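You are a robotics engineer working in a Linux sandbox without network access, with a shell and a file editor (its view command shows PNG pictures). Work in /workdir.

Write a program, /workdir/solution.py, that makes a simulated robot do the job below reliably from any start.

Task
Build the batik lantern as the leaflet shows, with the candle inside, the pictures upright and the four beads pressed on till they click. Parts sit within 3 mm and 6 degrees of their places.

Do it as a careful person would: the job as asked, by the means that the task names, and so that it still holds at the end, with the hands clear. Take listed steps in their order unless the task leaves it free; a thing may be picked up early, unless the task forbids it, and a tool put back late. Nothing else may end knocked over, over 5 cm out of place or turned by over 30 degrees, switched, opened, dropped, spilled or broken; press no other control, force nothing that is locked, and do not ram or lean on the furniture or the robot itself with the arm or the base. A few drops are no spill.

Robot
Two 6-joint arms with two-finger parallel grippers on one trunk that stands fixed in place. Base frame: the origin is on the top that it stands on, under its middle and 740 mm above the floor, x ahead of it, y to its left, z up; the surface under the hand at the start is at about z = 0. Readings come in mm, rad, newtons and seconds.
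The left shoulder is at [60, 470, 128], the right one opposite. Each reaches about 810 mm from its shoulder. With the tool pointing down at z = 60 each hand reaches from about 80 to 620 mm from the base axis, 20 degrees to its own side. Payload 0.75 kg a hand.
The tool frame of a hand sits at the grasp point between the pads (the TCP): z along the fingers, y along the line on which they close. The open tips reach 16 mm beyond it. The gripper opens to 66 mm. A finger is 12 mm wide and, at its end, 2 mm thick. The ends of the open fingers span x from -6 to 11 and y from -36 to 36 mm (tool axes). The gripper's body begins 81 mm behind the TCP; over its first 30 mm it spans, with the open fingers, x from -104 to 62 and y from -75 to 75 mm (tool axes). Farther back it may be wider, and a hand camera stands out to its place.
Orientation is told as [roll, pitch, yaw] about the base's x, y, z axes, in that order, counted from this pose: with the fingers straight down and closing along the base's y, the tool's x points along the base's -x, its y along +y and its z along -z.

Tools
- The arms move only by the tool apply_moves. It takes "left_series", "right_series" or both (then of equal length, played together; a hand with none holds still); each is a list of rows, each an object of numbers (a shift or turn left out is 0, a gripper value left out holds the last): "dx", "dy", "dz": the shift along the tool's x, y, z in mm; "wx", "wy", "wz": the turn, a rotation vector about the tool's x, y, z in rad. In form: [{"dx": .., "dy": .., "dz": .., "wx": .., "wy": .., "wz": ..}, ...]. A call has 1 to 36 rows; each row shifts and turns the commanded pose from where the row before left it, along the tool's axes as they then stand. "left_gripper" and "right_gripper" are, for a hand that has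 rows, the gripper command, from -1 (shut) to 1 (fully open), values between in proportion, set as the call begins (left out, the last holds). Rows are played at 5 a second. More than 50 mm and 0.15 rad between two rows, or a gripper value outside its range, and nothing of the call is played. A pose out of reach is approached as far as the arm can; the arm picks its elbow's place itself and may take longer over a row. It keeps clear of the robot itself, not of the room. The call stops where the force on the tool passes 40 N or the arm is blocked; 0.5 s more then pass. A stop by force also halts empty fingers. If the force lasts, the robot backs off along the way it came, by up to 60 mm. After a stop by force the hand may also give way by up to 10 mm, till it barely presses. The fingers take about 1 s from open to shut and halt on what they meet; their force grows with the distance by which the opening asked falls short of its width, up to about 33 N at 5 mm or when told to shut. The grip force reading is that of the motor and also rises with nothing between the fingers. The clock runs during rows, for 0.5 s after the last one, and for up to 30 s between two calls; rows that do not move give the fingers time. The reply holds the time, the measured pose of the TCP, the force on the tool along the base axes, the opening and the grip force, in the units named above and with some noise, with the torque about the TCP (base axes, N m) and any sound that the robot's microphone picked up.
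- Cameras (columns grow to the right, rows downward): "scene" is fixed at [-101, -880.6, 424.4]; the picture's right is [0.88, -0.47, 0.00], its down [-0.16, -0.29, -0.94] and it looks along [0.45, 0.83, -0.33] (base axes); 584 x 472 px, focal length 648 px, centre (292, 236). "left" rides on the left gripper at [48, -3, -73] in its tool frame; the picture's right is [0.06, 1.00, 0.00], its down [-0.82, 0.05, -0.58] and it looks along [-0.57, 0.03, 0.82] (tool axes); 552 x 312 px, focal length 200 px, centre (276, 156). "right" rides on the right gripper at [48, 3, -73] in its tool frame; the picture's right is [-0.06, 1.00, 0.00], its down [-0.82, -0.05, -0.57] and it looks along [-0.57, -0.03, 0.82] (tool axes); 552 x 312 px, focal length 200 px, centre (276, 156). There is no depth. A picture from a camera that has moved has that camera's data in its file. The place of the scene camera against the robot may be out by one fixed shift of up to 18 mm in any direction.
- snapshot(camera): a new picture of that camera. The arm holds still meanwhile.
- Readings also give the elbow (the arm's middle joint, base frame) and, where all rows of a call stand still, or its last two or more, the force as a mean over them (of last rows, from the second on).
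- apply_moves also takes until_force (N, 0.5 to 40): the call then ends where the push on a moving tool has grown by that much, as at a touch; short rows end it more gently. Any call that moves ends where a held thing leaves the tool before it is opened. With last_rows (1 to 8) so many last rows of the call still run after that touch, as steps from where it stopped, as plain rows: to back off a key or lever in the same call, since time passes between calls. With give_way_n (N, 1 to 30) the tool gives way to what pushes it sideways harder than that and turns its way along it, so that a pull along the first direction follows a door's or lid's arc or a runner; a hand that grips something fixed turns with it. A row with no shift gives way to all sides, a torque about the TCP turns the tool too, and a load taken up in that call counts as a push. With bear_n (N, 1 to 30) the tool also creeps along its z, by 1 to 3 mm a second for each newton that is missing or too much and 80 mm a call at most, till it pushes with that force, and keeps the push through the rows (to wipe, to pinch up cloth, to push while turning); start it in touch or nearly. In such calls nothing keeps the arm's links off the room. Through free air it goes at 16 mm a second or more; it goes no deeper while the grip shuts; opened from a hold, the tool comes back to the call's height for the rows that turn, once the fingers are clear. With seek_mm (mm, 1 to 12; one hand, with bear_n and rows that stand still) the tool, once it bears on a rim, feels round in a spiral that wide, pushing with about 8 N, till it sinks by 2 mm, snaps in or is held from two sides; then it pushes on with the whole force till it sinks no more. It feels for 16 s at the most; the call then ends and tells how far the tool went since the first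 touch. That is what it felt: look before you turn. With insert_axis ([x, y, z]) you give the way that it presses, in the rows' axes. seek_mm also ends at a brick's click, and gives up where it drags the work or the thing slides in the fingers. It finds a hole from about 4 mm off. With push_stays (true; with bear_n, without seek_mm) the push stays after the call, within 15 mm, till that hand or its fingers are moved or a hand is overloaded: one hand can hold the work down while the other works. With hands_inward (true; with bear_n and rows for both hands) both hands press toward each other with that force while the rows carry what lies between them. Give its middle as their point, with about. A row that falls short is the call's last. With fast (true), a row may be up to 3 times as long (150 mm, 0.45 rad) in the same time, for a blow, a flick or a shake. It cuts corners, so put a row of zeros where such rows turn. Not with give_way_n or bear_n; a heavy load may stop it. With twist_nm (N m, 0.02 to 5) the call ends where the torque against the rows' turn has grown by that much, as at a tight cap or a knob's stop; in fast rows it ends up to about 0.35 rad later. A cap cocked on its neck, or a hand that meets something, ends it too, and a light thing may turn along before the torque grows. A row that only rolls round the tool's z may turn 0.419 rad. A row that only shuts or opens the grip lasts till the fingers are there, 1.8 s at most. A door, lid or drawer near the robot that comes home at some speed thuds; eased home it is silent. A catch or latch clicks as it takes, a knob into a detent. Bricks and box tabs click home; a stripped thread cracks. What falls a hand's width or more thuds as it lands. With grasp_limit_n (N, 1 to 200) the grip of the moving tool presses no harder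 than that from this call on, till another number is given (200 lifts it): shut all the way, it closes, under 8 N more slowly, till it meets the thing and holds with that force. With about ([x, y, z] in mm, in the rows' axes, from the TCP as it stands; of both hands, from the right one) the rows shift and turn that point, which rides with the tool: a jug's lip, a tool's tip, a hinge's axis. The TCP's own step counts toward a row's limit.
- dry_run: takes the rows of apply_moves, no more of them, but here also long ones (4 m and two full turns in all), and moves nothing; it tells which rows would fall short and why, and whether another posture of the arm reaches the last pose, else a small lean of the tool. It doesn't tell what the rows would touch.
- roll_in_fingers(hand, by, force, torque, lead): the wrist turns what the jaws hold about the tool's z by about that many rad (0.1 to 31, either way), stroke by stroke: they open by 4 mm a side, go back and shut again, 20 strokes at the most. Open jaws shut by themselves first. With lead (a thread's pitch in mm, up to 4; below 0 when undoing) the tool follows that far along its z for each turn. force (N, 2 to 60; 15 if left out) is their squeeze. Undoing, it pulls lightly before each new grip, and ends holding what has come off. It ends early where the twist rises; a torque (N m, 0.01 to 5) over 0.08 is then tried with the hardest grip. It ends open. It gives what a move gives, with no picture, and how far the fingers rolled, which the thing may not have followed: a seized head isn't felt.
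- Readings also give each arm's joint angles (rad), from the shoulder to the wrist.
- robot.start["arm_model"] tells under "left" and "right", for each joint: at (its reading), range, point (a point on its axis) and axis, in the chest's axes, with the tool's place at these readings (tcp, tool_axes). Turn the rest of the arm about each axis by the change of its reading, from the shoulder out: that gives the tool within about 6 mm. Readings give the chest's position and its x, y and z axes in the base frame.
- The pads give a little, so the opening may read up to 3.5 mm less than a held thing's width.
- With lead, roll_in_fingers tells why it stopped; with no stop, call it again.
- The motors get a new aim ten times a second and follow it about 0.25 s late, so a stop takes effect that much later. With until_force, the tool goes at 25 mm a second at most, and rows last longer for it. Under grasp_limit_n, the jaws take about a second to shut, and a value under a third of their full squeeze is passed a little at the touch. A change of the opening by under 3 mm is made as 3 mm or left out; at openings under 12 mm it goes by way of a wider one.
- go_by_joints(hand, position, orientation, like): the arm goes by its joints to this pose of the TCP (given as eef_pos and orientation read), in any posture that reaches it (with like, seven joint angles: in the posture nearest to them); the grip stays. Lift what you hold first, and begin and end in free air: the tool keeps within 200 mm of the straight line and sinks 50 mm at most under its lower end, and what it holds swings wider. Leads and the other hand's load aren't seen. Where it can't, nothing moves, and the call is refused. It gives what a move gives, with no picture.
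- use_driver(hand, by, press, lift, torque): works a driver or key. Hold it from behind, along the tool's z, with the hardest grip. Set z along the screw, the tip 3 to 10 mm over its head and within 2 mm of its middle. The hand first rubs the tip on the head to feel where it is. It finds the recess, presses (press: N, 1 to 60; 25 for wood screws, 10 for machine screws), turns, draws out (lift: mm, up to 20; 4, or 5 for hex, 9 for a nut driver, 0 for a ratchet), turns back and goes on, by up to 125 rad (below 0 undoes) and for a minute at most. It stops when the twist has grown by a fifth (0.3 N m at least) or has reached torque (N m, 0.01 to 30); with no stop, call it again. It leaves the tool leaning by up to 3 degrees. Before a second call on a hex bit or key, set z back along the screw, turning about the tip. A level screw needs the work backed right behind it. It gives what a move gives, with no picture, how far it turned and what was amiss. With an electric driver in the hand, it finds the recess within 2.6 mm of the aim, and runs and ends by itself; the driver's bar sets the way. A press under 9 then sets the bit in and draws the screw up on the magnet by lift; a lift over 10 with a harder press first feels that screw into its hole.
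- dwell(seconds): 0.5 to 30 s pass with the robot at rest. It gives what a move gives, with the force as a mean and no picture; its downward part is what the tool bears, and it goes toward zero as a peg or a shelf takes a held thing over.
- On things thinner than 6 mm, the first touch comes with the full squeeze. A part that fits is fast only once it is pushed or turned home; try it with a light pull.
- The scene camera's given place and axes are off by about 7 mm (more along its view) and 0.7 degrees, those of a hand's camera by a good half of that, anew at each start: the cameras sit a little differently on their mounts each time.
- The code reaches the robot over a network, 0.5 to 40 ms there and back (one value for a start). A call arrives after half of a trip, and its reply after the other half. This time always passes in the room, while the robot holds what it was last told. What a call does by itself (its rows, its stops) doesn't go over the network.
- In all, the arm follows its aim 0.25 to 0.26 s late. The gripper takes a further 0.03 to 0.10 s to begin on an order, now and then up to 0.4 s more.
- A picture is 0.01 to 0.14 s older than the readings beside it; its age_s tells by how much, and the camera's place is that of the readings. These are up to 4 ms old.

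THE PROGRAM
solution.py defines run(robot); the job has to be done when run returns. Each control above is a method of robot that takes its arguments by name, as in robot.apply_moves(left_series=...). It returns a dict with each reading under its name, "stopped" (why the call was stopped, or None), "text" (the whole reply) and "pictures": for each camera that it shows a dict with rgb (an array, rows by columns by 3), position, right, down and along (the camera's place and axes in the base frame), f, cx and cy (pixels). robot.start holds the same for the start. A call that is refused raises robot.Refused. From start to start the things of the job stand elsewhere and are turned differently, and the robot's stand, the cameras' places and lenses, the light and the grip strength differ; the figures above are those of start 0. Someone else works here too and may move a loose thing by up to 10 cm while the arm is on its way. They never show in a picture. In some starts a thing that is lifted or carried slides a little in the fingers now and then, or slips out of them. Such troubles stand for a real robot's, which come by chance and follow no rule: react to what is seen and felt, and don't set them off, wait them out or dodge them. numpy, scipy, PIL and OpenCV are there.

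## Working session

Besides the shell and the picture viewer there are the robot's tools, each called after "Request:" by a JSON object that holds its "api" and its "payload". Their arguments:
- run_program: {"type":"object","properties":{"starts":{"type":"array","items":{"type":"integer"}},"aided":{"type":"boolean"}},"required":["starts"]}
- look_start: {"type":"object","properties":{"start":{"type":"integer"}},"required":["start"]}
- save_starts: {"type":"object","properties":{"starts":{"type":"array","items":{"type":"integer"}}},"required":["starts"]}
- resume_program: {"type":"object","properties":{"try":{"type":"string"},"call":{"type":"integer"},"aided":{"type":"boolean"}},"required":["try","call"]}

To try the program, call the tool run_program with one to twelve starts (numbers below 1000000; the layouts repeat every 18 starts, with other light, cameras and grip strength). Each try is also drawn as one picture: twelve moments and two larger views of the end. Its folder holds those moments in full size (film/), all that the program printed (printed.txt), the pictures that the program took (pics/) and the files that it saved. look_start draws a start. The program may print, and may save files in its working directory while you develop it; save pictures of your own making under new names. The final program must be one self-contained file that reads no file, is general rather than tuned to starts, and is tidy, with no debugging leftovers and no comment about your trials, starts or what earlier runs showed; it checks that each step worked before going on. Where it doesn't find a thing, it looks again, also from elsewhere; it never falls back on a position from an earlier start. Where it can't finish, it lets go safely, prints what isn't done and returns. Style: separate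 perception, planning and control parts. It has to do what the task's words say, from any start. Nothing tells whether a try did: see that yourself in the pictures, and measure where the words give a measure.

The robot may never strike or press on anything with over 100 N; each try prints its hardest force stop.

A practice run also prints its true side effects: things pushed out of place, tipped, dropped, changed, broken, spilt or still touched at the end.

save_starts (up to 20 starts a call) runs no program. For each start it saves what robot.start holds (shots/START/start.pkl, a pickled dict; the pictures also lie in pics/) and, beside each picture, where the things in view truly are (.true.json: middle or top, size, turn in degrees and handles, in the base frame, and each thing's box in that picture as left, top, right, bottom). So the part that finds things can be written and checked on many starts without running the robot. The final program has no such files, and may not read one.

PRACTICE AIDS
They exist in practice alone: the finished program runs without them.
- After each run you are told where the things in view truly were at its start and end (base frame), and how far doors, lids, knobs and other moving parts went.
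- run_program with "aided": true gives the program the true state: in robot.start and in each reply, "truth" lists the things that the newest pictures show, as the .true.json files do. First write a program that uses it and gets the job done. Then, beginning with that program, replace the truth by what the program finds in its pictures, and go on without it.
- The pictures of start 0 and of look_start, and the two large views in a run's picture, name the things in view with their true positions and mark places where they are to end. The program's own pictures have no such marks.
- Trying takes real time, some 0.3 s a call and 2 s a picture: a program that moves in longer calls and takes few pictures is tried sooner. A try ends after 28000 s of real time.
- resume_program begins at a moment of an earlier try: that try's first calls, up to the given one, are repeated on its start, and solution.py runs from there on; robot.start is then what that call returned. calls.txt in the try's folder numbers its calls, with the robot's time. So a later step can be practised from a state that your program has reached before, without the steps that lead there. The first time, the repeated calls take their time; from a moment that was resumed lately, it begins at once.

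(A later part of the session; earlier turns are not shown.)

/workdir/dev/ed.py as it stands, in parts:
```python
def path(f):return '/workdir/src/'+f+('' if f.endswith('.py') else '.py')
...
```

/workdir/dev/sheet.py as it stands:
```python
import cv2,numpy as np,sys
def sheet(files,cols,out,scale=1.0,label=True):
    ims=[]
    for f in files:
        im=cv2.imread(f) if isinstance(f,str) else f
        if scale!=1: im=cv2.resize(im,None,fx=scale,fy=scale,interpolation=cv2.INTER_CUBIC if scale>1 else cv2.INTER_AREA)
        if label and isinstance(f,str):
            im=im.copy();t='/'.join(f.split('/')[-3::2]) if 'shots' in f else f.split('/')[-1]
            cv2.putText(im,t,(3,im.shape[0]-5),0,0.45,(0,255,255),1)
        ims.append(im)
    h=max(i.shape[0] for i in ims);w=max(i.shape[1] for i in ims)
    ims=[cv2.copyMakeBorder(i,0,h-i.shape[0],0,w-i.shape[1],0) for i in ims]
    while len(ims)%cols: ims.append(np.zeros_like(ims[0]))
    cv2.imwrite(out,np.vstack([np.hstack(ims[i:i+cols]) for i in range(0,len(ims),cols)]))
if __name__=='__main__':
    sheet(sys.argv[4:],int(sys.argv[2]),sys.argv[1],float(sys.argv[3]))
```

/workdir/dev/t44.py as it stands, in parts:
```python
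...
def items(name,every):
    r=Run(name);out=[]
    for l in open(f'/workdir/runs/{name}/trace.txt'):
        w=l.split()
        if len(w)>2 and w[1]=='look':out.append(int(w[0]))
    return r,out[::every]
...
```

View /workdir/v/a130.png

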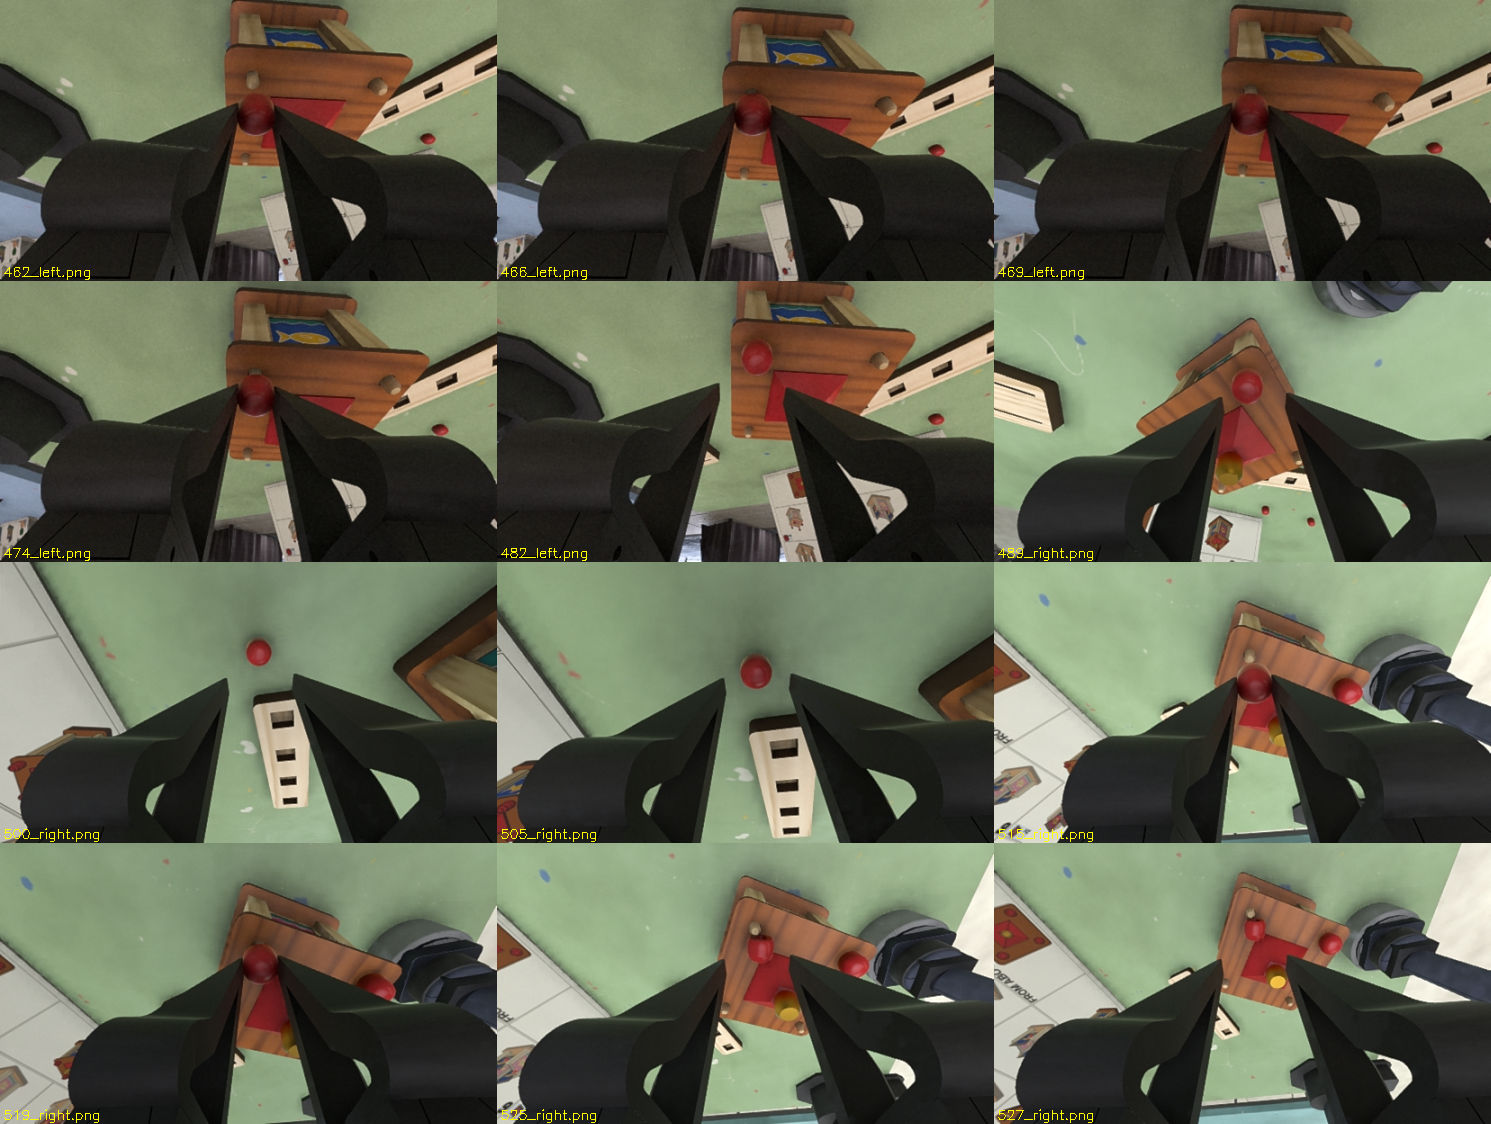

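```bash
cd /workdir && python - <<'E'
import cv2,sys
sys.path.insert(0,'dev')
from sheet import sheet
P='runs/045_start130/pics/'
ims=[]
for n in ['462_left','466_left','474_left','505_right','515_right','519_right','525_right','527_right']:
    im=cv2.imread(P+n+'.png')[70:190,220:350]
    im=cv2.resize(im,None,fx=3,fy=3,interpolation=cv2.INTER_CUBIC);im=(255*(im/255.)**0.7).astype('uint8');cv2.putText(im,n,(3,350),0,0.5,(0,255,255),1);ims.append(im)
sheet(ims,4,'v/b130.png')
E
for n in 500_right 505_right 515_right 519_right 525_right; do cat runs/045_start130/pics/$n.json; echo; done; grep -n -A22 "TAKE bead" runs/046_start130/trace.txt | cut -c1-330 | head -70
```

```text
{"position": [382.9, -80.0, 146.9], "right": [-0.9888, -0.1396, -0.0534], "down": [-0.1455, 0.8172, 0.5576], "along": [-0.0342, 0.5591, -0.8284], "f": 200.1, "cx": 276.0, "cy": 156.0, "age_s": 0.08}
{"position": [382.8, -77.6, 113.5], "right": [-0.9882, -0.1467, -0.0463], "down": [-0.1482, 0.8275, 0.5417], "along": [-0.0411, 0.542, -0.8393], "f": 200.1, "cx": 276.0, "cy": 156.0, "age_s": 0.077}
{"position": [183.7, -150.9, 261.3], "right": [-0.9845, 0.1636, -0.0645], "down": [0.099, 0.8188, 0.5655], "along": [0.1454, 0.5502, -0.8223], "f": 200.1, "cx": 276.0, "cy": 156.0, "age_s": 0.068}
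{"position": [186.3, -147.6, 234.2], "right": [-0.9851, 0.1626, -0.055], "down": [0.1048, 0.8238, 0.5572], "along": [0.136, 0.5432, -0.8285], "f": 200.1, "cx": 276.0, "cy": 156.0, "age_s": 0.073}
{"position": [186.9, -146.4, 262.6], "right": [-0.9846, 0.1651, -0.0585], "down": [0.1029, 0.8158, 0.569], "along": [0.1416, 0.5542, -0.8203], "f": 200.1, "cx": 276.0, "cy": 156.0, "age_s": 0.076}
122:371 TAKE bead left cost 1.3 tilt 12 [439.0, 292.0] -> [115.0, -64.0]
123-375     look bead q 0.84 0.84 n 27 moved [1.4, -0.3, 0.2, 0.0, -0.0, 0.0] err[-6, 3, 0] tilt0
124-377     look bead q 0.85 0.85 n 31 moved [-0.2, -0.2, -0.0, -0.1, 0.0, -0.0] err[-6, 3, 0] tilt0
125-382   taken [3.6, 0.0, 11.2, 0.0, 0.2, 0.0] 18.5
126-384     seat [3.5, 0.1, 11.2, -0.0, 0.2, 0.0] q 0.51 n 21 err[0, 2, -1] tilt1
127-384     look base q 0.90 0.90 n 556 moved [0.8, 0.9, 0.2, 0.1, 0.1, 0.2] err[-1, 3, 0] tilt0
128-389     look base q 0.90 0.90 n 594 moved [-0.1, -0.2, -0.4, 0.1, 0.1, -0.0] err[-1, 2, 0] tilt0
129-389    aligned True 3 [-0.0, -0.2, -0.6, 0.0, 0.1, -0.1]
130-393 HEARD snap
131-393    LOWER bead h -0.9 free 2.5 [(-0.4, -0.4, 7.9, 1.9), (-0.5, -0.6, 1.4, 2.3), (0.4, -0.9, 0.4, 5.4), (1.2, -1.6, -0.9, 12.7)]
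132-397     look bead q 0.77 0.90 n 552 moved [0.4, 0.0, 0.4, 0.0, 0.1, 0.1] err[-1, 2, 0] tilt0
133:397 TAKE bead right cost 1.0 tilt 0 [373.0, -33.0] -> [189.0, -107.0]
134-402     look bead q 0.84 0.84 n 28 moved [-0.3, -2.2, -0.0, -0.0, 0.0, 0.0] err[-2, 4, 0] tilt0
135-404     look bead q 0.84 0.84 n 31 moved [-0.3, -0.0, -0.1, 0.1, -0.0, -0.0] err[-2, 4, 0] tilt0
136-413   taken [4.8, 0.0, 13.7, 0.0, 0.1, 0.0] 18.9
137-415     seat [5.5, 0.0, 13.7, -0.0, 0.1, 0.0] q 0.59 n 22 err[-2, 1, -1] tilt0
138-415     look base q 0.79 0.79 n 427 moved [-0.7, -1.8, -0.9, -0.4, -0.1, -0.2] err[-2, 2, 0] tilt0
139-419     look base q 0.80 0.80 n 469 moved [-0.2, 0.4, 0.2, 0.1, 0.1, -0.1] err[-2, 2, 0] tilt0
140-421     look base q 0.82 0.82 n 472 moved [0.1, -0.2, 0.1, -0.0, -0.0, 0.0] err[-2, 2, 0] tilt0
141-421    aligned True 4 [-0.0, 0.4, -0.7, -0.0, 0.1, 0.1]
142-424    LOWER bead h 1.3 free 2.5 [(-0.2, 0.8, 6.8, 2.7), (0.5, 0.5, 1.3, 4.8), (1.9, -0.0, 1.3, 11.7)]
143-428     look bead q 0.84 0.84 n 512 moved [1.7, 0.2, 1.3, -0.1, 0.5, 0.1] err[-2, 3, -1] tilt0
144-431     look bead q 0.84 0.81 n 507 moved [-0.4, -0.2, 0.0, -0.0, 0.8, 0.0] err[-2, 3, -1] tilt0
145-438 HEARD snap
146-440   PRESS True [(0.32, -3.57), (0.36, 2.6), (0.26, 1.53), (0.14, 2.65), (0.16, 13.58), (0.21, 17.4), (-0.02, 18.4), (0.3, 20.2), (0.19, 21.65), (-0.18, 4.47), (-0.02, -3.48)]
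147:440 TAKE bead left cost 1.2 tilt 0 [313.0, 400.0] -> [230.0, -33.0]
148-444     look bead q 0.83 0.83 n 25 moved [0.9, -0.6, 0.2, -0.0, 0.0, 0.0] err[-8, 2, 0] tilt0
149-446     look bead q 0.85 0.85 n 29 moved [0.1, -0.0, -0.0, -0.0, -0.0, -0.0] err[-7, 2, 0] tilt0
150-450   taken [4.3, 0.0, 11.8, 0.0, 0.3, 0.0] 18.5
151-452     seat [4.3, 0.3, 11.8, -0.0, 0.3, -0.0] q 0.44 n 19 err[-2, 1, -1] tilt1
152-452     look base q 0.74 0.74 n 357 moved [1.5, -1.2, 0.2, 0.1, 0.2, 0.3] err[-1, 2, 0] tilt0
153-456     look base q 0.80 0.80 n 431 moved [-0.2, -0.0, -0.0, 0.1, 0.2, -0.1] err[-1, 1, 0] tilt0
154-460     look base q 0.83 0.83 n 430 moved [-0.1, 0.2, -0.0, -0.0, -0.2, -0.1] err[-1, 1, 0] tilt0
155-460    aligned True 6 [0.3, -0.1, -0.5, -0.0, -0.0, 0.0]
156-465    LOWER bead h 0.0 free 2.5 [(0.4, 0.1, 7.2, 2.6), (0.7, 0.0, 2.0, 2.3), (0.4, -0.1, 0.5, 3.2), (0.2, -0.0, 0.4, 5.4), (-0.4, 1.3, 0.0, 11.3)]
157-469     look bead q 0.81 0.79 n 477 moved [0.4, 0.3, 0.6, -0.0, 0.1, 0.1] err[-2, 1, -1] tilt0
158-473     look bead q 0.75 0.96 n 391 moved [-0.4, -1.8, -0.6, 0.2, -0.2, 0.1] err[-2, 3, -1] tilt0
159-485 HEARD snap
160-487   PRESS True [(1.59, -0.63), (1.34, 0.25), (1.26, 0.37), (1.23, -2.28), (1.15, 1.17), (0.73, 14.46), (0.28, 15.3), (0.93, 14.23), (0.52, 14.87), (0.71, 18.41), (0.65, 0.64), (0.51, -3.22)]
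161:487 TAKE bead left cost 1.1 tilt 0 [448.0, 157.0] -> [158.0, 8.0]
162-491     look bead q 0.83 0.83 n 29 moved [-0.7, 1.4, 0.2, 0.0, 0.0, -0.0] err[-5, 4, 0] tilt0
163-493     look bead q 0.82 0.82 n 29 moved [-0.1, 0.3, -0.1, -0.1, -0.0, -0.0] err[-5, 3, 0] tilt0
164-497   taken [3.9, 0.0, 11.6, 0.0, -0.1, 0.0] 18.9
165-500     seat [4.0, 0.2, 11.6, -0.0, -0.1, -0.0] q 0.45 n 21 err[-2, 1, -2] tilt1
166-500     look base q 0.76 0.76 n 352 moved [-0.6, 0.7, 0.1, 0.1, 0.1, -0.3] err[-1, 3, 0] tilt0
167-504     look base q 0.80 0.80 n 356 moved [0.2, 0.2, -0.2, 0.0, 0.1, 0.0] err[-1, 3, 0] tilt0
168-504    aligned True 2 [-0.1, 0.5, 0.2, 0.1, -0.1, -0.2]
169-508 HEARD snap
170-508    LOWER bead h -1.7 free 2.5 [(-0.0, 0.3, 8.2, 2.4), (-0.2, 0.3, 2.2, 2.7), (0.6, -0.1, -0.3, 2.4), (1.2, 0.4, -1.7, 9.2)]
171-512     look bead q 0.82 0.82 n 422 moved [0.4, 0.0, 0.4, -0.1, 0.2, -0.0] err[-2, 2, 0] tilt0
172-517 END [] cpu 75 wall 835
```

View /workdir/v/b130.png

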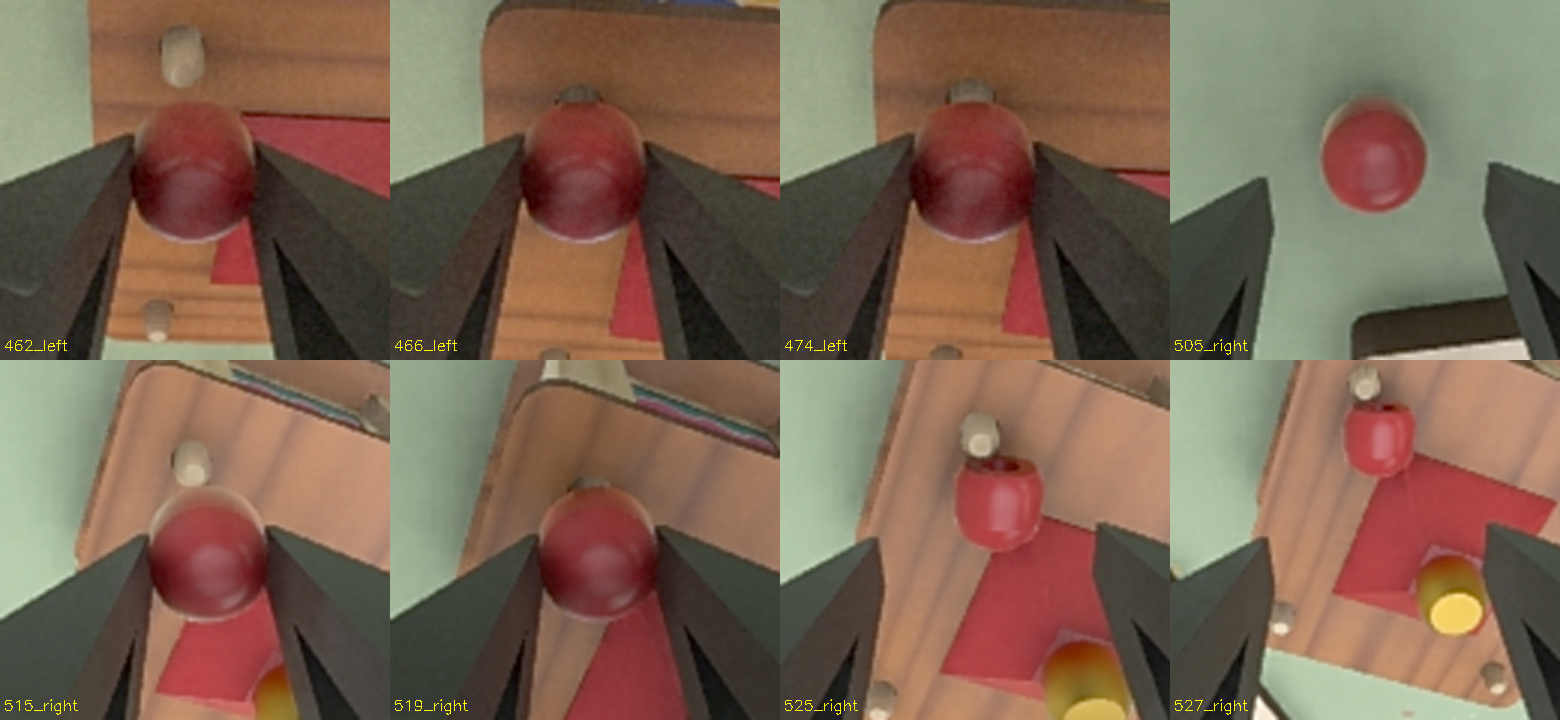

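```bash
cd /workdir && cat > solution.py <<'E'
def run(robot):
    s=robot.start
    print({k:v for k,v in s.items() if k.startswith('right') or k in('stopped','heard')})
    r=robot.snapshot(camera='right')
    for t in r.get('truth',[]):
        if t['name'] in('corner bead','lantern roof','lantern base','grooved post'):print({k:v for k,v in t.items() if k!='box'})
E
P=runs/045_start130/pics && python dev/sheet.py v/c130.png 4 0.7 $P/531_right.png $P/627_left.png $P/634_left.png $P/637_left.png $P/655_left.png $P/704_left.png $P/723_left.png $P/740_left.png $P/757_left.png $P/778_left.png $P/847_right.png $P/851_right.png $P/854_right.png $P/858_right.png $P/875_right.png $P/926_right.png $P/969_right.png $P/973_right.png $P/1104_right.png $P/1108_right.png
```

```text
(no output)
```

Request:
{"api": "resume_program", "payload": {"try": "045_start130", "call": 477, "aided": true}}

```text
start 130: the program ran to its end; ended at 806 s after 1 calls; force stops 0; side effects: batik lantern bead is still touched; picture: runs/047_start130/film.png
truly, at the start (base frame, mm): lantern base middle [63.0, 141.0, 9.0], turned 72.0 degrees; battery candle middle [439.0, -34.0, 25.0], turned 31.0 degrees; grooved post middle [302.0, 185.0, 72.0], turned -75.0 degrees; grooved post middle [317.0, 132.0, 72.0], turned 15.0 degrees; grooved post middle [332.0, 79.0, 72.0], turned -75.0 degrees; grooved post middle [346.0, 26.0, 72.0], turned -165.0 degrees; flower pane middle [314.0, -345.0, 58.0], turned -88.0 degrees; flower pane middle [371.0, -444.0, 58.0], turned -88.0 degrees; fish pane middle [317.0, -445.0, 58.0], turned -88.0 degrees; fish pane middle [368.0, -344.0, 58.0], turned -88.0 degrees; lantern roof middle [310.0, -150.0, 22.0], turned -141.0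 degrees; corner bead middle [446.0, 288.0, 9.0], turned 47.0 degrees; corner bead middle [321.0, 397.0, 9.0], turned -121.0 degrees; corner bead middle [454.0, 152.0, 9.0], turned 68.0 degrees; corner bead middle [377.0, -37.0, 9.0], turned 39.0 degrees; post rack middle [324.0, 105.0, 8.0], turned -75.0 degrees
truly, at the end (base frame, mm): lantern base middle [177.0, -52.0, 9.0], turned -31.0 degrees; battery candle middle [177.0, -53.0, 31.0], turned 63.0 degrees; grooved post middle [235.0, -39.0, 72.0], turned 148.0 degrees; grooved post middle [119.0, -67.0, 72.0], turned -31.0 degrees; grooved post middle [163.0, 4.0, 72.0], turned -121.0 degrees; grooved post middle [191.0, -112.0, 72.0], turned 59.0 degrees; flower pane middle [155.0, -90.0, 70.0], turned -32.0 degrees; fish pane middle [141.0, -31.0, 70.0], turned -121.0 degrees; lantern roof middle [177.0, -55.0, 145.0], turned -122.0 degrees; corner bead middle [446.0, 288.0, 9.0], turned 47.0 degrees; corner bead middle [119.0, -68.0, 138.0], turned 173.0 degrees; corner bead middle [454.0, 152.0, 9.0], turned 68.0 degrees; corner bead middle [192.0, -106.0, 142.0], turned 5.0 degrees; post rack middle [324.0, 105.0, 8.0], turned -75.0 degrees; pane rack middle [344.0, -394.0, 12.0], turned -89.0 degrees; leaflet middle [619.0, -27.0, 133.0], turned -84.0 degrees
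{'stopped': None, 'right_eef_pos': [198.1, -101.4, 153.9], 'right_orientation': [-0.058, 0.011, 1.47], 'right_contact_force': [0.5, 2.8, 11.6], 'right_mean force': [0.65, 2.59, 10.68], 'right_ft_torque': [-0.18, 0.14, -0.01], 'right_opening': 18.7, 'right_grasp_force': 24.2, 'right_joint angles': [1.241, 0.136, 0.0, 1.649, -0.059, 1.354, -0.216], 'right_elbow': [92.1, -376.0, 417.0], "right joints allow a turn about the tool's z of": [3.142, -2.793]}
{'name': 'lantern base', 'centre': [177.0, -52.0, 9.0], 'size': [124.0, 124.0, 18.0], 'yaw': -31.0, 'tilt': 0, 'foot_top_z': [0.0, 18.0]}
{'name': 'grooved post', 'centre': [235.0, -39.0, 72.0], 'size': [20.0, 20.0, 132.0], 'yaw': 148.0, 'tilt': 1, 'foot_top_z': [6.0, 139.0]}
{'name': 'grooved post', 'centre': [119.0, -67.0, 72.0], 'size': [20.0, 20.0, 132.0], 'yaw': -31.0, 'tilt': 1, 'foot_top_z': [6.0, 139.0]}
{'name': 'grooved post', 'centre': [163.0, 4.0, 72.0], 'size': [20.0, 20.0, 132.0], 'yaw': -121.0, 'tilt': 1, 'foot_top_z': [6.0, 139.0]}
{'name': 'grooved post', 'centre': [191.0, -112.0, 72.0], 'size': [20.0, 20.0, 132.0], 'yaw': 59.0, 'tilt': 2, 'foot_top_z': [6.0, 139.0]}
{'name': 'lantern roof', 'centre': [177.0, -55.0, 145.0], 'size': [120.0, 120.0, 44.0], 'yaw': -122.0, 'tilt': 0, 'foot_top_z': [123.0, 167.0]}
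{'name': 'corner bead', 'centre': [446.0, 288.0, 9.0], 'size': [20.0, 20.0, 18.0], 'yaw': 47.0, 'tilt': 0, 'foot_top_z': [0.0, 18.0]}
{'name': 'corner bead', 'centre': [119.0, -68.0, 138.0], 'size': [20.0, 20.0, 18.0], 'yaw': 173.0, 'tilt': 1, 'foot_top_z': [129.0, 147.0]}
{'name': 'corner bead', 'centre': [454.0, 152.0, 9.0], 'size': [20.0, 20.0, 18.0], 'yaw': 68.0, 'tilt': 0, 'foot_top_z': [0.0, 18.0]}
{'name': 'corner bead', 'centre': [192.0, -106.0, 142.0], 'size': [20.0, 20.0, 18.0], 'yaw': 5.0, 'tilt': 46, 'foot_top_z': [126.0, 157.0]}
```

View /workdir/v/c130.png

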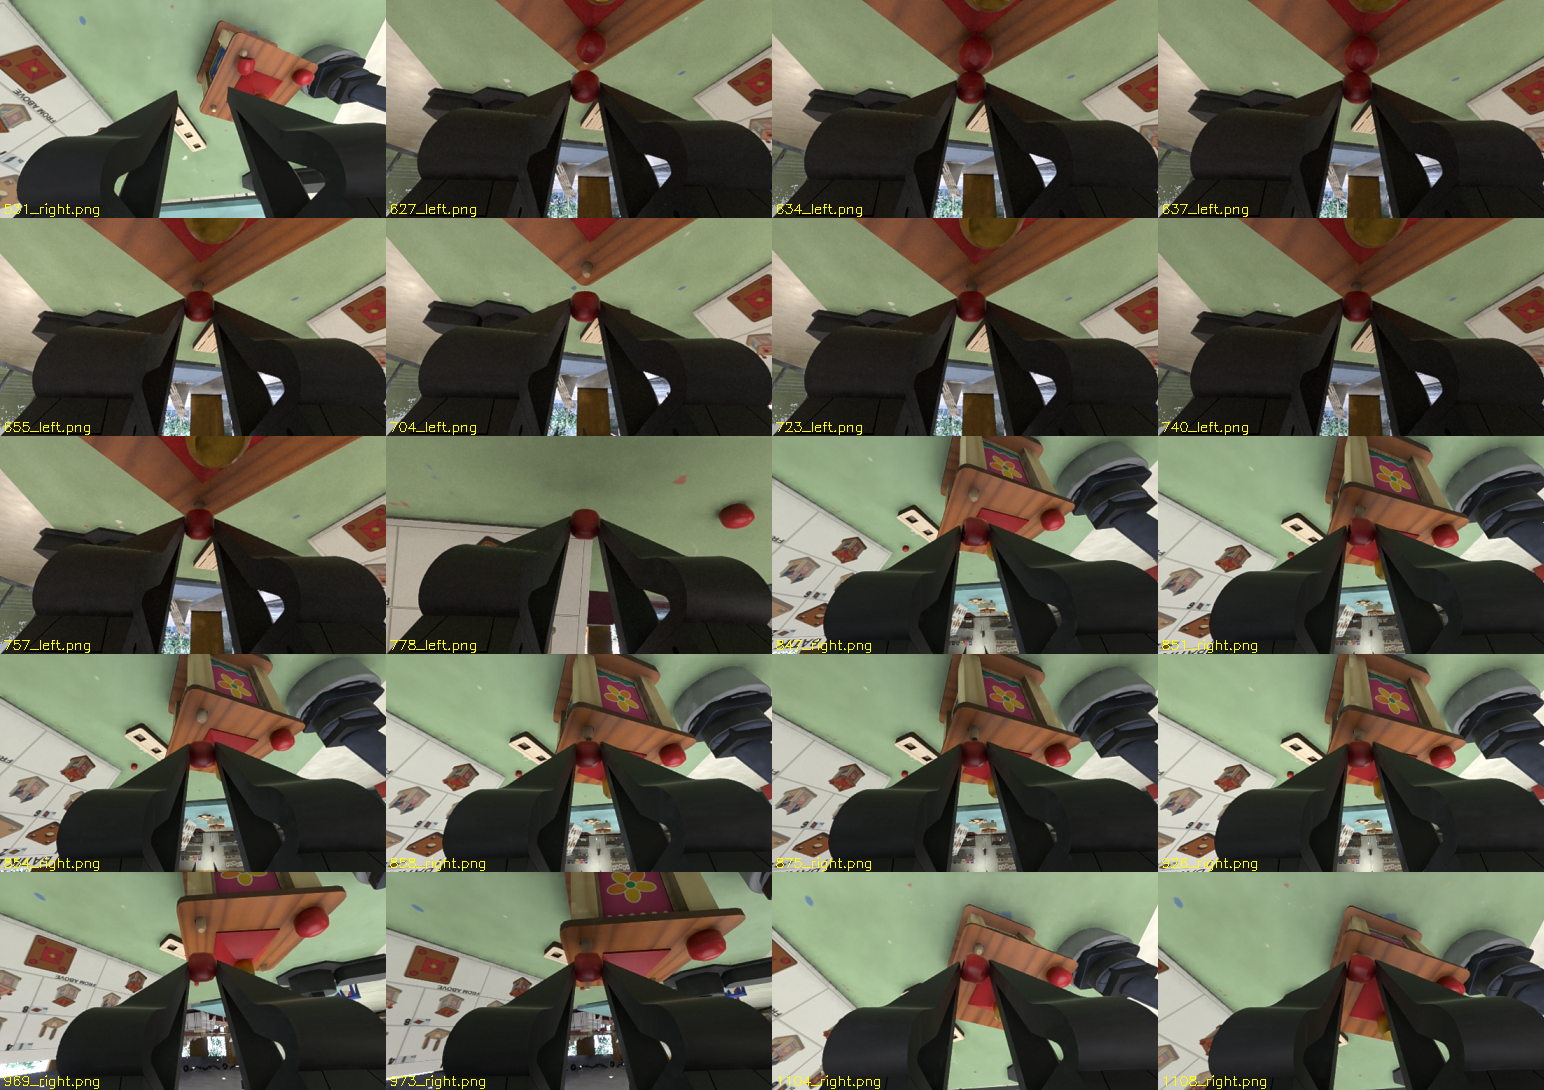

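```bash
cd /workdir && cat solution.py && ls runs | tail -5
```

```text
def run(robot):
    s=robot.start
    print({k:v for k,v in s.items() if k.startswith('right') or k in('stopped','heard')})
    r=robot.snapshot(camera='right')
    for t in r.get('truth',[]):
        if t['name'] in('corner bead','lantern roof','lantern base','grooved post'):print({k:v for k,v in t.items() if k!='box'})
045_start133
045_start134
046_start128
046_start130
047_start130
```

Request:
{"api": "resume_program", "payload": {"try": "045_start130", "call": 475, "aided": true}}

```text
start 130: the program ran to its end; ended at 804 s after 1 calls; force stops 0; side effects: batik lantern bead is still touched; picture: runs/048_start130/film.png
truly, at the start (base frame, mm): lantern base middle [63.0, 141.0, 9.0], turned 72.0 degrees; battery candle middle [439.0, -34.0, 25.0], turned 31.0 degrees; grooved post middle [302.0, 185.0, 72.0], turned -75.0 degrees; grooved post middle [317.0, 132.0, 72.0], turned 15.0 degrees; grooved post middle [332.0, 79.0, 72.0], turned -75.0 degrees; grooved post middle [346.0, 26.0, 72.0], turned -165.0 degrees; flower pane middle [314.0, -345.0, 58.0], turned -88.0 degrees; flower pane middle [371.0, -444.0, 58.0], turned -88.0 degrees; fish pane middle [317.0, -445.0, 58.0], turned -88.0 degrees; fish pane middle [368.0, -344.0, 58.0], turned -88.0 degrees; lantern roof middle [310.0, -150.0, 22.0], turned -141.0 degrees; corner bead middle [446.0, 288.0, 9.0], turned 47.0 degrees; corner bead middle [321.0, 397.0, 9.0], turned -121.0 degrees; corner bead middle [454.0, 152.0, 9.0], turned 68.0 degrees; corner bead middle [377.0, -37.0, 9.0], turned 39.0 degrees; post rack middle [324.0, 105.0, 8.0], turned -75.0 degrees
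truly, at the end (base frame, mm): lantern base middle [177.0, -52.0, 9.0], turned -31.0 degrees; battery candle middle [177.0, -53.0, 31.0], turned 63.0 degrees; grooved post middle [235.0, -38.0, 72.0], turned 148.0 degrees; grooved post middle [120.0, -67.0, 72.0], turned -31.0 degrees; grooved post middle [163.0, 5.0, 72.0], turned -121.0 degrees; grooved post middle [191.0, -110.0, 72.0], turned 59.0 degrees; flower pane middle [156.0, -89.0, 70.0], turned -32.0 degrees; fish pane middle [141.0, -30.0, 70.0], turned -121.0 degrees; lantern roof middle [177.0, -52.0, 145.0], turned -121.0 degrees; corner bead middle [446.0, 288.0, 9.0], turned 47.0 degrees; corner bead middle [120.0, -67.0, 138.0], turned 173.0 degrees; corner bead middle [454.0, 152.0, 9.0], turned 68.0 degrees; corner bead middle [192.0, -108.0, 147.0], turned 21.0 degrees; post rack middle [324.0, 105.0, 8.0], turned -75.0 degrees; pane rack middle [344.0, -394.0, 12.0], turned -89.0 degrees; leaflet middle [619.0, -27.0, 133.0], turned -84.0 degrees
{'stopped': None, 'right_eef_pos': [197.5, -102.8, 160.7], 'right_orientation': [-0.056, 0.024, 1.468], 'right_contact_force': [0.2, 1.6, 7.2], 'right_ft_torque': [-0.2, 0.04, -0.03], 'right_opening': 18.9, 'right_grasp_force': 24.2, 'right_joint angles': [1.243, 0.136, 0.0, 1.627, -0.061, 1.391, -0.216], 'right_elbow': [92.1, -376.0, 417.0]}
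{'name': 'lantern base', 'centre': [177.0, -52.0, 9.0], 'size': [124.0, 124.0, 18.0], 'yaw': -31.0, 'tilt': 0, 'foot_top_z': [0.0, 18.0]}
{'name': 'grooved post', 'centre': [235.0, -38.0, 72.0], 'size': [20.0, 20.0, 132.0], 'yaw': 148.0, 'tilt': 0, 'foot_top_z': [6.0, 139.0]}
{'name': 'grooved post', 'centre': [120.0, -67.0, 72.0], 'size': [20.0, 20.0, 132.0], 'yaw': -31.0, 'tilt': 0, 'foot_top_z': [6.0, 139.0]}
{'name': 'grooved post', 'centre': [163.0, 5.0, 72.0], 'size': [20.0, 20.0, 132.0], 'yaw': -121.0, 'tilt': 0, 'foot_top_z': [6.0, 139.0]}
{'name': 'grooved post', 'centre': [191.0, -110.0, 72.0], 'size': [20.0, 20.0, 132.0], 'yaw': 59.0, 'tilt': 0, 'foot_top_z': [6.0, 138.0]}
{'name': 'lantern roof', 'centre': [177.0, -52.0, 145.0], 'size': [120.0, 120.0, 44.0], 'yaw': -121.0, 'tilt': 0, 'foot_top_z': [122.0, 167.0]}
{'name': 'corner bead', 'centre': [446.0, 288.0, 9.0], 'size': [20.0, 20.0, 18.0], 'yaw': 47.0, 'tilt': 0, 'foot_top_z': [0.0, 18.0]}
{'name': 'corner bead', 'centre': [120.0, -67.0, 138.0], 'size': [20.0, 20.0, 18.0], 'yaw': 173.0, 'tilt': 0, 'foot_top_z': [129.0, 147.0]}
{'name': 'corner bead', 'centre': [454.0, 152.0, 9.0], 'size': [20.0, 20.0, 18.0], 'yaw': 68.0, 'tilt': 0, 'foot_top_z': [0.0, 18.0]}
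{'name': 'corner bead', 'centre': [192.0, -108.0, 147.0], 'size': [20.0, 20.0, 18.0], 'yaw': 21.0, 'tilt': 1, 'foot_top_z': [138.0, 157.0]}
```

Request:
{"api": "resume_program", "payload": {"try": "045_start130", "call": 469, "aided": true}}

```text
start 130: the program ran to its end; ended at 794 s after 1 calls; force stops 0; side effects: batik lantern bead is still touched; picture: runs/049_start130/film.png
truly, at the start (base frame, mm): lantern base middle [63.0, 141.0, 9.0], turned 72.0 degrees; battery candle middle [439.0, -34.0, 25.0], turned 31.0 degrees; grooved post middle [302.0, 185.0, 72.0], turned -75.0 degrees; grooved post middle [317.0, 132.0, 72.0], turned 15.0 degrees; grooved post middle [332.0, 79.0, 72.0], turned -75.0 degrees; grooved post middle [346.0, 26.0, 72.0], turned -165.0 degrees; flower pane middle [314.0, -345.0, 58.0], turned -88.0 degrees; flower pane middle [371.0, -444.0, 58.0], turned -88.0 degrees; fish pane middle [317.0, -445.0, 58.0], turned -88.0 degrees; fish pane middle [368.0, -344.0, 58.0], turned -88.0 degrees; lantern roof middle [310.0, -150.0, 22.0], turned -141.0 degrees; corner bead middle [446.0, 288.0, 9.0], turned 47.0 degrees; corner bead middle [321.0, 397.0, 9.0], turned -121.0 degrees; corner bead middle [454.0, 152.0, 9.0], turned 68.0 degrees; corner bead middle [377.0, -37.0, 9.0], turned 39.0 degrees; post rack middle [324.0, 105.0, 8.0], turned -75.0 degrees
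truly, at the end (base frame, mm): lantern base middle [177.0, -52.0, 9.0], turned -31.0 degrees; battery candle middle [177.0, -53.0, 31.0], turned 63.0 degrees; grooved post middle [235.0, -38.0, 72.0], turned 148.0 degrees; grooved post middle [120.0, -66.0, 72.0], turned -31.0 degrees; grooved post middle [163.0, 5.0, 72.0], turned -121.0 degrees; grooved post middle [191.0, -110.0, 72.0], turned 59.0 degrees; flower pane middle [199.0, -17.0, 70.0], turned -32.0 degrees; fish pane middle [141.0, -30.0, 70.0], turned -121.0 degrees; fish pane middle [213.0, -74.0, 70.0], turned -121.0 degrees; lantern roof middle [177.0, -52.0, 145.0], turned -121.0 degrees; corner bead middle [446.0, 288.0, 9.0], turned 47.0 degrees; corner bead middle [120.0, -66.0, 138.0], turned 173.0 degrees; corner bead middle [454.0, 152.0, 9.0], turned 68.0 degrees; corner bead middle [376.0, -36.0, 42.0], turned 39.0 degrees; post rack middle [324.0, 105.0, 8.0], turned -75.0 degrees; leaflet middle [619.0, -27.0, 133.0], turned -84.0 degrees
{'stopped': None, 'right_eef_pos': [378.4, -31.4, 54.8], 'right_orientation': [-0.046, 0.046, 1.779], 'right_contact_force': [-0.1, 0.4, -4.1], 'right_mean force': [-0.17, -0.44, -3.45], 'right_ft_torque': [0.12, -0.11, 0.0], 'right_opening': 18.9, 'right_grasp_force': 24.2, 'right_joint angles': [0.967, 0.742, 0.0, 1.014, -0.065, 1.386, -0.803], 'right_elbow': [200.1, -267.0, 309.0], "right joints allow a turn about the tool's z of": [3.84, -2.269]}
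{'name': 'lantern base', 'centre': [177.0, -52.0, 9.0], 'size': [124.0, 124.0, 18.0], 'yaw': -31.0, 'tilt': 0, 'foot_top_z': [0.0, 18.0]}
{'name': 'grooved post', 'centre': [235.0, -38.0, 72.0], 'size': [20.0, 20.0, 132.0], 'yaw': 148.0, 'tilt': 0, 'foot_top_z': [6.0, 139.0]}
{'name': 'grooved post', 'centre': [120.0, -66.0, 72.0], 'size': [20.0, 20.0, 132.0], 'yaw': -31.0, 'tilt': 0, 'foot_top_z': [6.0, 139.0]}
{'name': 'grooved post', 'centre': [163.0, 5.0, 72.0], 'size': [20.0, 20.0, 132.0], 'yaw': -121.0, 'tilt': 0, 'foot_top_z': [6.0, 139.0]}
{'name': 'grooved post', 'centre': [191.0, -110.0, 72.0], 'size': [20.0, 20.0, 132.0], 'yaw': 59.0, 'tilt': 0, 'foot_top_z': [6.0, 139.0]}
{'name': 'lantern roof', 'centre': [177.0, -52.0, 145.0], 'size': [120.0, 120.0, 44.0], 'yaw': -121.0, 'tilt': 0, 'foot_top_z': [123.0, 167.0]}
{'name': 'corner bead', 'centre': [446.0, 288.0, 9.0], 'size': [20.0, 20.0, 18.0], 'yaw': 47.0, 'tilt': 0, 'foot_top_z': [0.0, 18.0]}
{'name': 'corner bead', 'centre': [120.0, -66.0, 138.0], 'size': [20.0, 20.0, 18.0], 'yaw': 173.0, 'tilt': 0, 'foot_top_z': [129.0, 147.0]}
{'name': 'corner bead', 'centre': [454.0, 152.0, 9.0], 'size': [20.0, 20.0, 18.0], 'yaw': 68.0, 'tilt': 0, 'foot_top_z': [0.0, 18.0]}
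{'name': 'corner bead', 'centre': [376.0, -36.0, 42.0], 'size': [20.0, 20.0, 18.0], 'yaw': 39.0, 'tilt': 0, 'foot_top_z': [33.0, 51.0]}
```

```bash
cd /workdir && cat dev/load.py; cat dev/off.py; python - <<'E'
import pickle
L=pickle.load(open('runs/046_start130/log.pkl','rb'))
for i in range(403,426):
    n,k,r=L[i];b=[t['centre'] for t in r.get('truth',[]) if t['name']=='corner bead'] if n=='snapshot' else ''
    print(i,n,r['right_eef_pos'],r['right_orientation'],r.get('right_mean force',r['right_contact_force']),r['right_opening'],b)
E
```

```text
"""loads src/*.py into one namespace"""
import glob,sys,os,pickle
_g=globals()
for _f in sorted(glob.glob('/workdir/src/*.py')):
    exec(compile(open(_f).read(),_f,'exec'),_g)
np.set_printoptions(precision=2,suppress=True,linewidth=200)
def cam_pose(p): return from_axes([p['right'],p['down'],p['along']],p['position'])
def read_pose(r,h):
    T=shift(*r[h+'_eef_pos']);T[:3,:3]=Rotation.from_euler('xyz',r[h+'_orientation']).as_matrix();return T@TOOL_DOWN
def draw(view,matches,scale=3,crop=None,rgb=None):
    im=(np.clip(view.image*np.array(TABLE_GREEN),0,255)).astype(np.uint8)[...,::-1]
    im=cv2.resize(im,None,fx=scale,fy=scale,interpolation=cv2.INTER_CUBIC)
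    for m in matches:
        if m.view is not view or not len(m.points):continue
        px=view.project(apply(m.body.pose,m.points));e=m.errors()
        for p,ee,t in zip(px,e,m.trust):
            c=(0,255,0) if t>0.4 and abs(ee)<0.9 else (0,0,255) if t>0.4 else (255,0,255)
            cv2.circle(im,tuple(np.round(((p+0.5)*scale-0.5)*16).astype(int)),14,c,-1,cv2.LINE_AA,4)
    if crop: im=im[crop[1]*scale:crop[3]*scale,crop[0]*scale:crop[2]*scale]
    return im
def wrap(angle,period=2*np.pi):return (angle+period/2)%period-period/2
def heading(a):return np.array([np.cos(a),np.sin(a),0.])
def _attach(self,parent):
    pose=self.pose;self.parent=parent;self.pose=pose
Body.attach=_attach
"""offline access to traced runs"""
from load import *
import io
from sheet import sheet
def V(T,d=1):
    v=to_vector(T);return np.r_[v[:3],v[3:]/DEG].round(d).tolist()
class Run:
    def __init__(s,name):
        s.name=name;s.L=pickle.load(open(f'/workdir/runs/{name}/log.pkl','rb'));s.S=pickle.load(open(f'/workdir/runs/{name}/states.pkl','rb'))
    def rgb(s,n):
        p=next(iter(s.L[n][2]['pictures'].values()));return cv2.imdecode(p['rgb'],1)
    def at(s,n):
        """worker, arm and view as they were just after picture n"""
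        n=max(k for k in s.S if k<=n)
        class Un(pickle.Unpickler):
            def persistent_load(u,k):return SHAPES.get(k)
        arms,B,seats=Un(io.BytesIO(s.S[n])).load();side=s.L[n][1]['camera'];a=arms[side=='right']
        B.calibration=Calibration([k.linkage for k in arms])
        W=Worker.__new__(Worker);W.arms,W.bench,W.seats=arms,B,seats;W.planner=Planner(arms,B)
        v=HandView({**s.L[n][2]['pictures'][side],'rgb':s.rgb(n)},a.linkage,a.joints,a.hand,a.mount,a.opening);v.n=n;v.truth=s.L[n][2].get('truth',[]);a.look=lambda:v
        return W,a,v
def overlay(W,v,bodies,scale=2,crop=None,around=None,half=60):
    ms=[Match(v,b,[*W.bench.things,*v.fingers],2) for b in bodies]
    if around is not None:
        c=v.project(np.array(around,float)).round().astype(int);c=np.clip(c,half,v.size-half);crop=(c[0]-half,c[1]-half,c[0]+half,c[1]+half)
    im=draw(v,ms,scale,crop).copy();cv2.putText(im,str(v.n),(3,14),0,.5,(0,255,255),1);return im
if __name__=='__main__':
    r=Run(sys.argv[1]);ims=[]
    for n in map(int,sys.argv[2:]):
        W,a,v=r.at(n);ims.append(overlay(W,v,W.bench.things,1.4 if False else 2))
    sheet(ims,2,'/workdir/v/a.png',0.7)
403 apply_moves [379.1, -32.0, 38.9] [-0.042, 0.049, 1.78] [0.74, 1.73, 2.28] 34.9 Traceback (most recent call last):
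  File "<stdin>", line 5, in <module>
KeyError: 'right_eef_pos'
```

```bash
cd /workdir && python - <<'E'
import pickle
L=pickle.load(open('runs/046_start130/log.pkl','rb'))
for i in range(403,426):
    n,k,r=L[i]
    if n=='snapshot':print(i,[t['centre'] for t in r.get('truth',[]) if t['name']=='corner bead'])
    else:print(i,n,r['right_eef_pos'],r['right_orientation'],r.get('right_mean force',r['right_contact_force']),r['right_opening'])
E
ls -d runs/*/ | sed 's/_start.*//' | sort | uniq -c | tail -22 | tr '\n' ' '; ls runs/*/states.pkl | wc -l
```

```text
403 apply_moves [379.1, -32.0, 38.9] [-0.042, 0.049, 1.78] [0.74, 1.73, 2.28] 34.9
404 [[118.0, -67.0, 138.0], [321.0, 397.0, 9.0], [454.0, 152.0, 9.0], [377.0, -37.0, 9.0]]
405 apply_moves [379.2, -31.8, 25.6] [-0.042, 0.047, 1.782] [0.73, 1.42, 2.62] 34.9
406 apply_moves [379.0, -32.9, 18.9] [-0.042, 0.042, 1.782] [1.44, 2.36, 2.05] 34.9
407 apply_moves [379.7, -31.8, 21.6] [-0.042, 0.042, 1.782] [-4.95, -7.22, -0.16] 34.9
408 apply_moves [378.9, -34.0, 17.6] [-0.043, 0.044, 1.782] [6.22, 8.66, -0.81] 34.9
409 apply_moves [379.5, -31.3, 21.4] [-0.044, 0.038, 1.781] [-4.82, -7.7, -0.2] 34.9
410 apply_moves [377.5, -34.2, 17.9] [-0.035, 0.047, 1.78] [1.05, 1.46, 1.62] 34.9
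411 apply_moves [379.7, -31.5, 22.2] [-0.042, 0.042, 1.78] [-5.18, -7.87, -0.03] 34.9
412 apply_moves [379.9, -31.2, 22.2] [-0.044, 0.04, 1.78] [-4.25, -6.34, 0.25] 18.9
413 apply_moves [379.5, -32.3, 51.5] [-0.045, 0.047, 1.777] [-0.04, -0.58, -3.95] 18.9
414 apply_moves [196.2, -106.2, 186.6] [-0.066, 0.019, 1.475] [2.7, 6.57, 1.79] 18.9
415 [[118.0, -67.0, 138.0], [321.0, 397.0, 9.0], [454.0, 152.0, 9.0], [190.0, -112.0, 174.0]]
416 apply_moves [195.8, -102.5, 178.0] [-0.063, 0.024, 1.466] [0.27, -0.19, 2.31] 18.9
417 apply_moves [196.7, -102.5, 169.1] [-0.058, 0.024, 1.475] [0.06, 0.77, 2.37] 18.9
418 apply_moves [196.5, -102.9, 163.6] [-0.059, 0.024, 1.475] [0.44, 1.36, 2.41] 18.9
419 [[118.0, -67.0, 138.0], [321.0, 397.0, 9.0], [454.0, 152.0, 9.0], [190.0, -109.0, 151.0]]
420 apply_moves [195.3, -102.8, 163.2] [-0.059, 0.024, 1.475] [0.46, 0.98, 2.44] 18.9
421 [[118.0, -67.0, 138.0], [321.0, 397.0, 9.0], [454.0, 152.0, 9.0], [189.0, -109.0, 150.0]]
422 apply_moves [194.8, -103.0, 157.2] [-0.061, 0.023, 1.475] [0.62, 0.87, 2.74] 18.9
423 apply_moves [195.1, -102.4, 151.8] [-0.061, 0.021, 1.476] [0.41, 1.14, 4.84] 18.9
424 apply_moves [195.7, -101.3, 151.8] [-0.063, 0.014, 1.476] [0.19, 1.85, 11.71] 18.9
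425 apply_moves [195.8, -101.2, 152.0] [-0.063, 0.012, 1.476] [-0.26, 0.53, 4.25] 18.9
     12 runs/028       2 runs/029       1 runs/030       2 runs/031       1 runs/032       1 runs/033       8 runs/034      12 runs/035      12 runs/036       1 runs/037       6 runs/038       4 runs/039       6 runs/040       8 runs/041      12 runs/042       1 runs/043      12 runs/044      12 runs/045       2 runs/046       1 runs/047       1 runs/048       1 runs/049 84
```

```bash
cd /workdir && python - <<'E'
import cv2,sys,json
sys.path.insert(0,'dev')
from sheet import sheet
P='runs/045_start130/pics/'
ims=[]
for n in ['616_left','627_left','634_left','642_left','650_left','655_left','704_left','778_left','785_left','840_right','847_right','851_right','854_right','858_right','951_right','962_right','969_right','1104_right']:
    im=cv2.imread(P+n+'.png')[70:190,225:335]
    im=cv2.resize(im,None,fx=2.4,fy=2.4,interpolation=cv2.INTER_CUBIC);im=(255*(im/255.)**0.7).astype('uint8');cv2.putText(im,n,(3,280),0,0.5,(0,255,255),1);ims.append(im)
    j=json.load(open(P+n+'.json'));print(n,j['position'],j['along'])
sheet(ims,6,'v/b130.png')
E
grep -h "LOWER bead" runs/0{34,35,36,38,39,40,41,43,44,46}_*/trace.txt | awk '{print int($5+0.5+10)-10}' | sort -n | uniq -c | tr '\n' ';'; echo; grep -H "LOWER bead" runs/0{34,35,36,38,39,40,41,43,44,46}_*/trace.txt | awk '$5>3' | cut -c1-220
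```

```text
616_left [374.9, 137.2, 87.1] [0.8707, 0.0842, -0.4847]
627_left [161.9, -44.0, 227.4] [0.2424, -0.8314, -0.5]
634_left [163.5, -45.4, 210.9] [0.2436, -0.8393, -0.4862]
642_left [163.5, -41.6, 211.3] [0.2468, -0.8351, -0.4916]
650_left [161.0, -39.1, 215.4] [0.2397, -0.8148, -0.5278]
655_left [162.7, -38.1, 211.1] [0.2454, -0.8319, -0.4977]
704_left [161.8, -40.0, 225.6] [0.2461, -0.85, -0.4658]
778_left [372.2, 136.5, 97.1] [0.8716, 0.0867, -0.4824]
785_left [372.7, 132.5, 104.3] [0.8728, 0.0721, -0.4827]
840_right [148.3, -277.8, 89.0] [0.3941, -0.7781, -0.4891]
847_right [181.5, -176.8, 231.0] [0.1577, 0.8286, -0.5372]
851_right [180.8, -178.2, 210.3] [0.1577, 0.8305, -0.5342]
854_right [180.9, -177.8, 225.7] [0.1626, 0.8361, -0.524]
858_right [180.4, -179.0, 210.0] [0.1557, 0.8292, -0.5368]
951_right [144.6, -272.1, 98.1] [0.3909, -0.7761, -0.4948]
962_right [143.9, -265.0, 74.5] [0.4282, -0.8394, -0.3346]
969_right [147.5, -172.9, 218.5] [0.5009, 0.7872, -0.3599]
1104_right [189.8, -144.3, 253.1] [0.1455, 0.5334, -0.8332]
      2 -3;     10 -2;     35 -1;     82 0;     99 1;     15 2;      1 3;      1 7;      1 8;      1 10;
runs/034_start3/trace.txt:690    LOWER bead h 8.3 free 2.5 [(2.2, -0.8, 10.8, 2.9), (2.9, -0.1, 8.3, 10.4)]
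runs/035_start34/trace.txt:510    LOWER bead h 7.2 free 2.5 [(-0.9, 1.3, 8.9, 2.6), (0.5, 2.2, 7.2, 13.7)]
runs/041_start5/trace.txt:413    LOWER bead h 10.4 free 3.1 [(0.6, -0.2, 11.7, 4.6), (1.4, -0.5, 10.4, 12.5)]grep: runs/036_*/trace.txt: No such file or directory
grep: runs/036_*/trace.txt: No such file or directory
```

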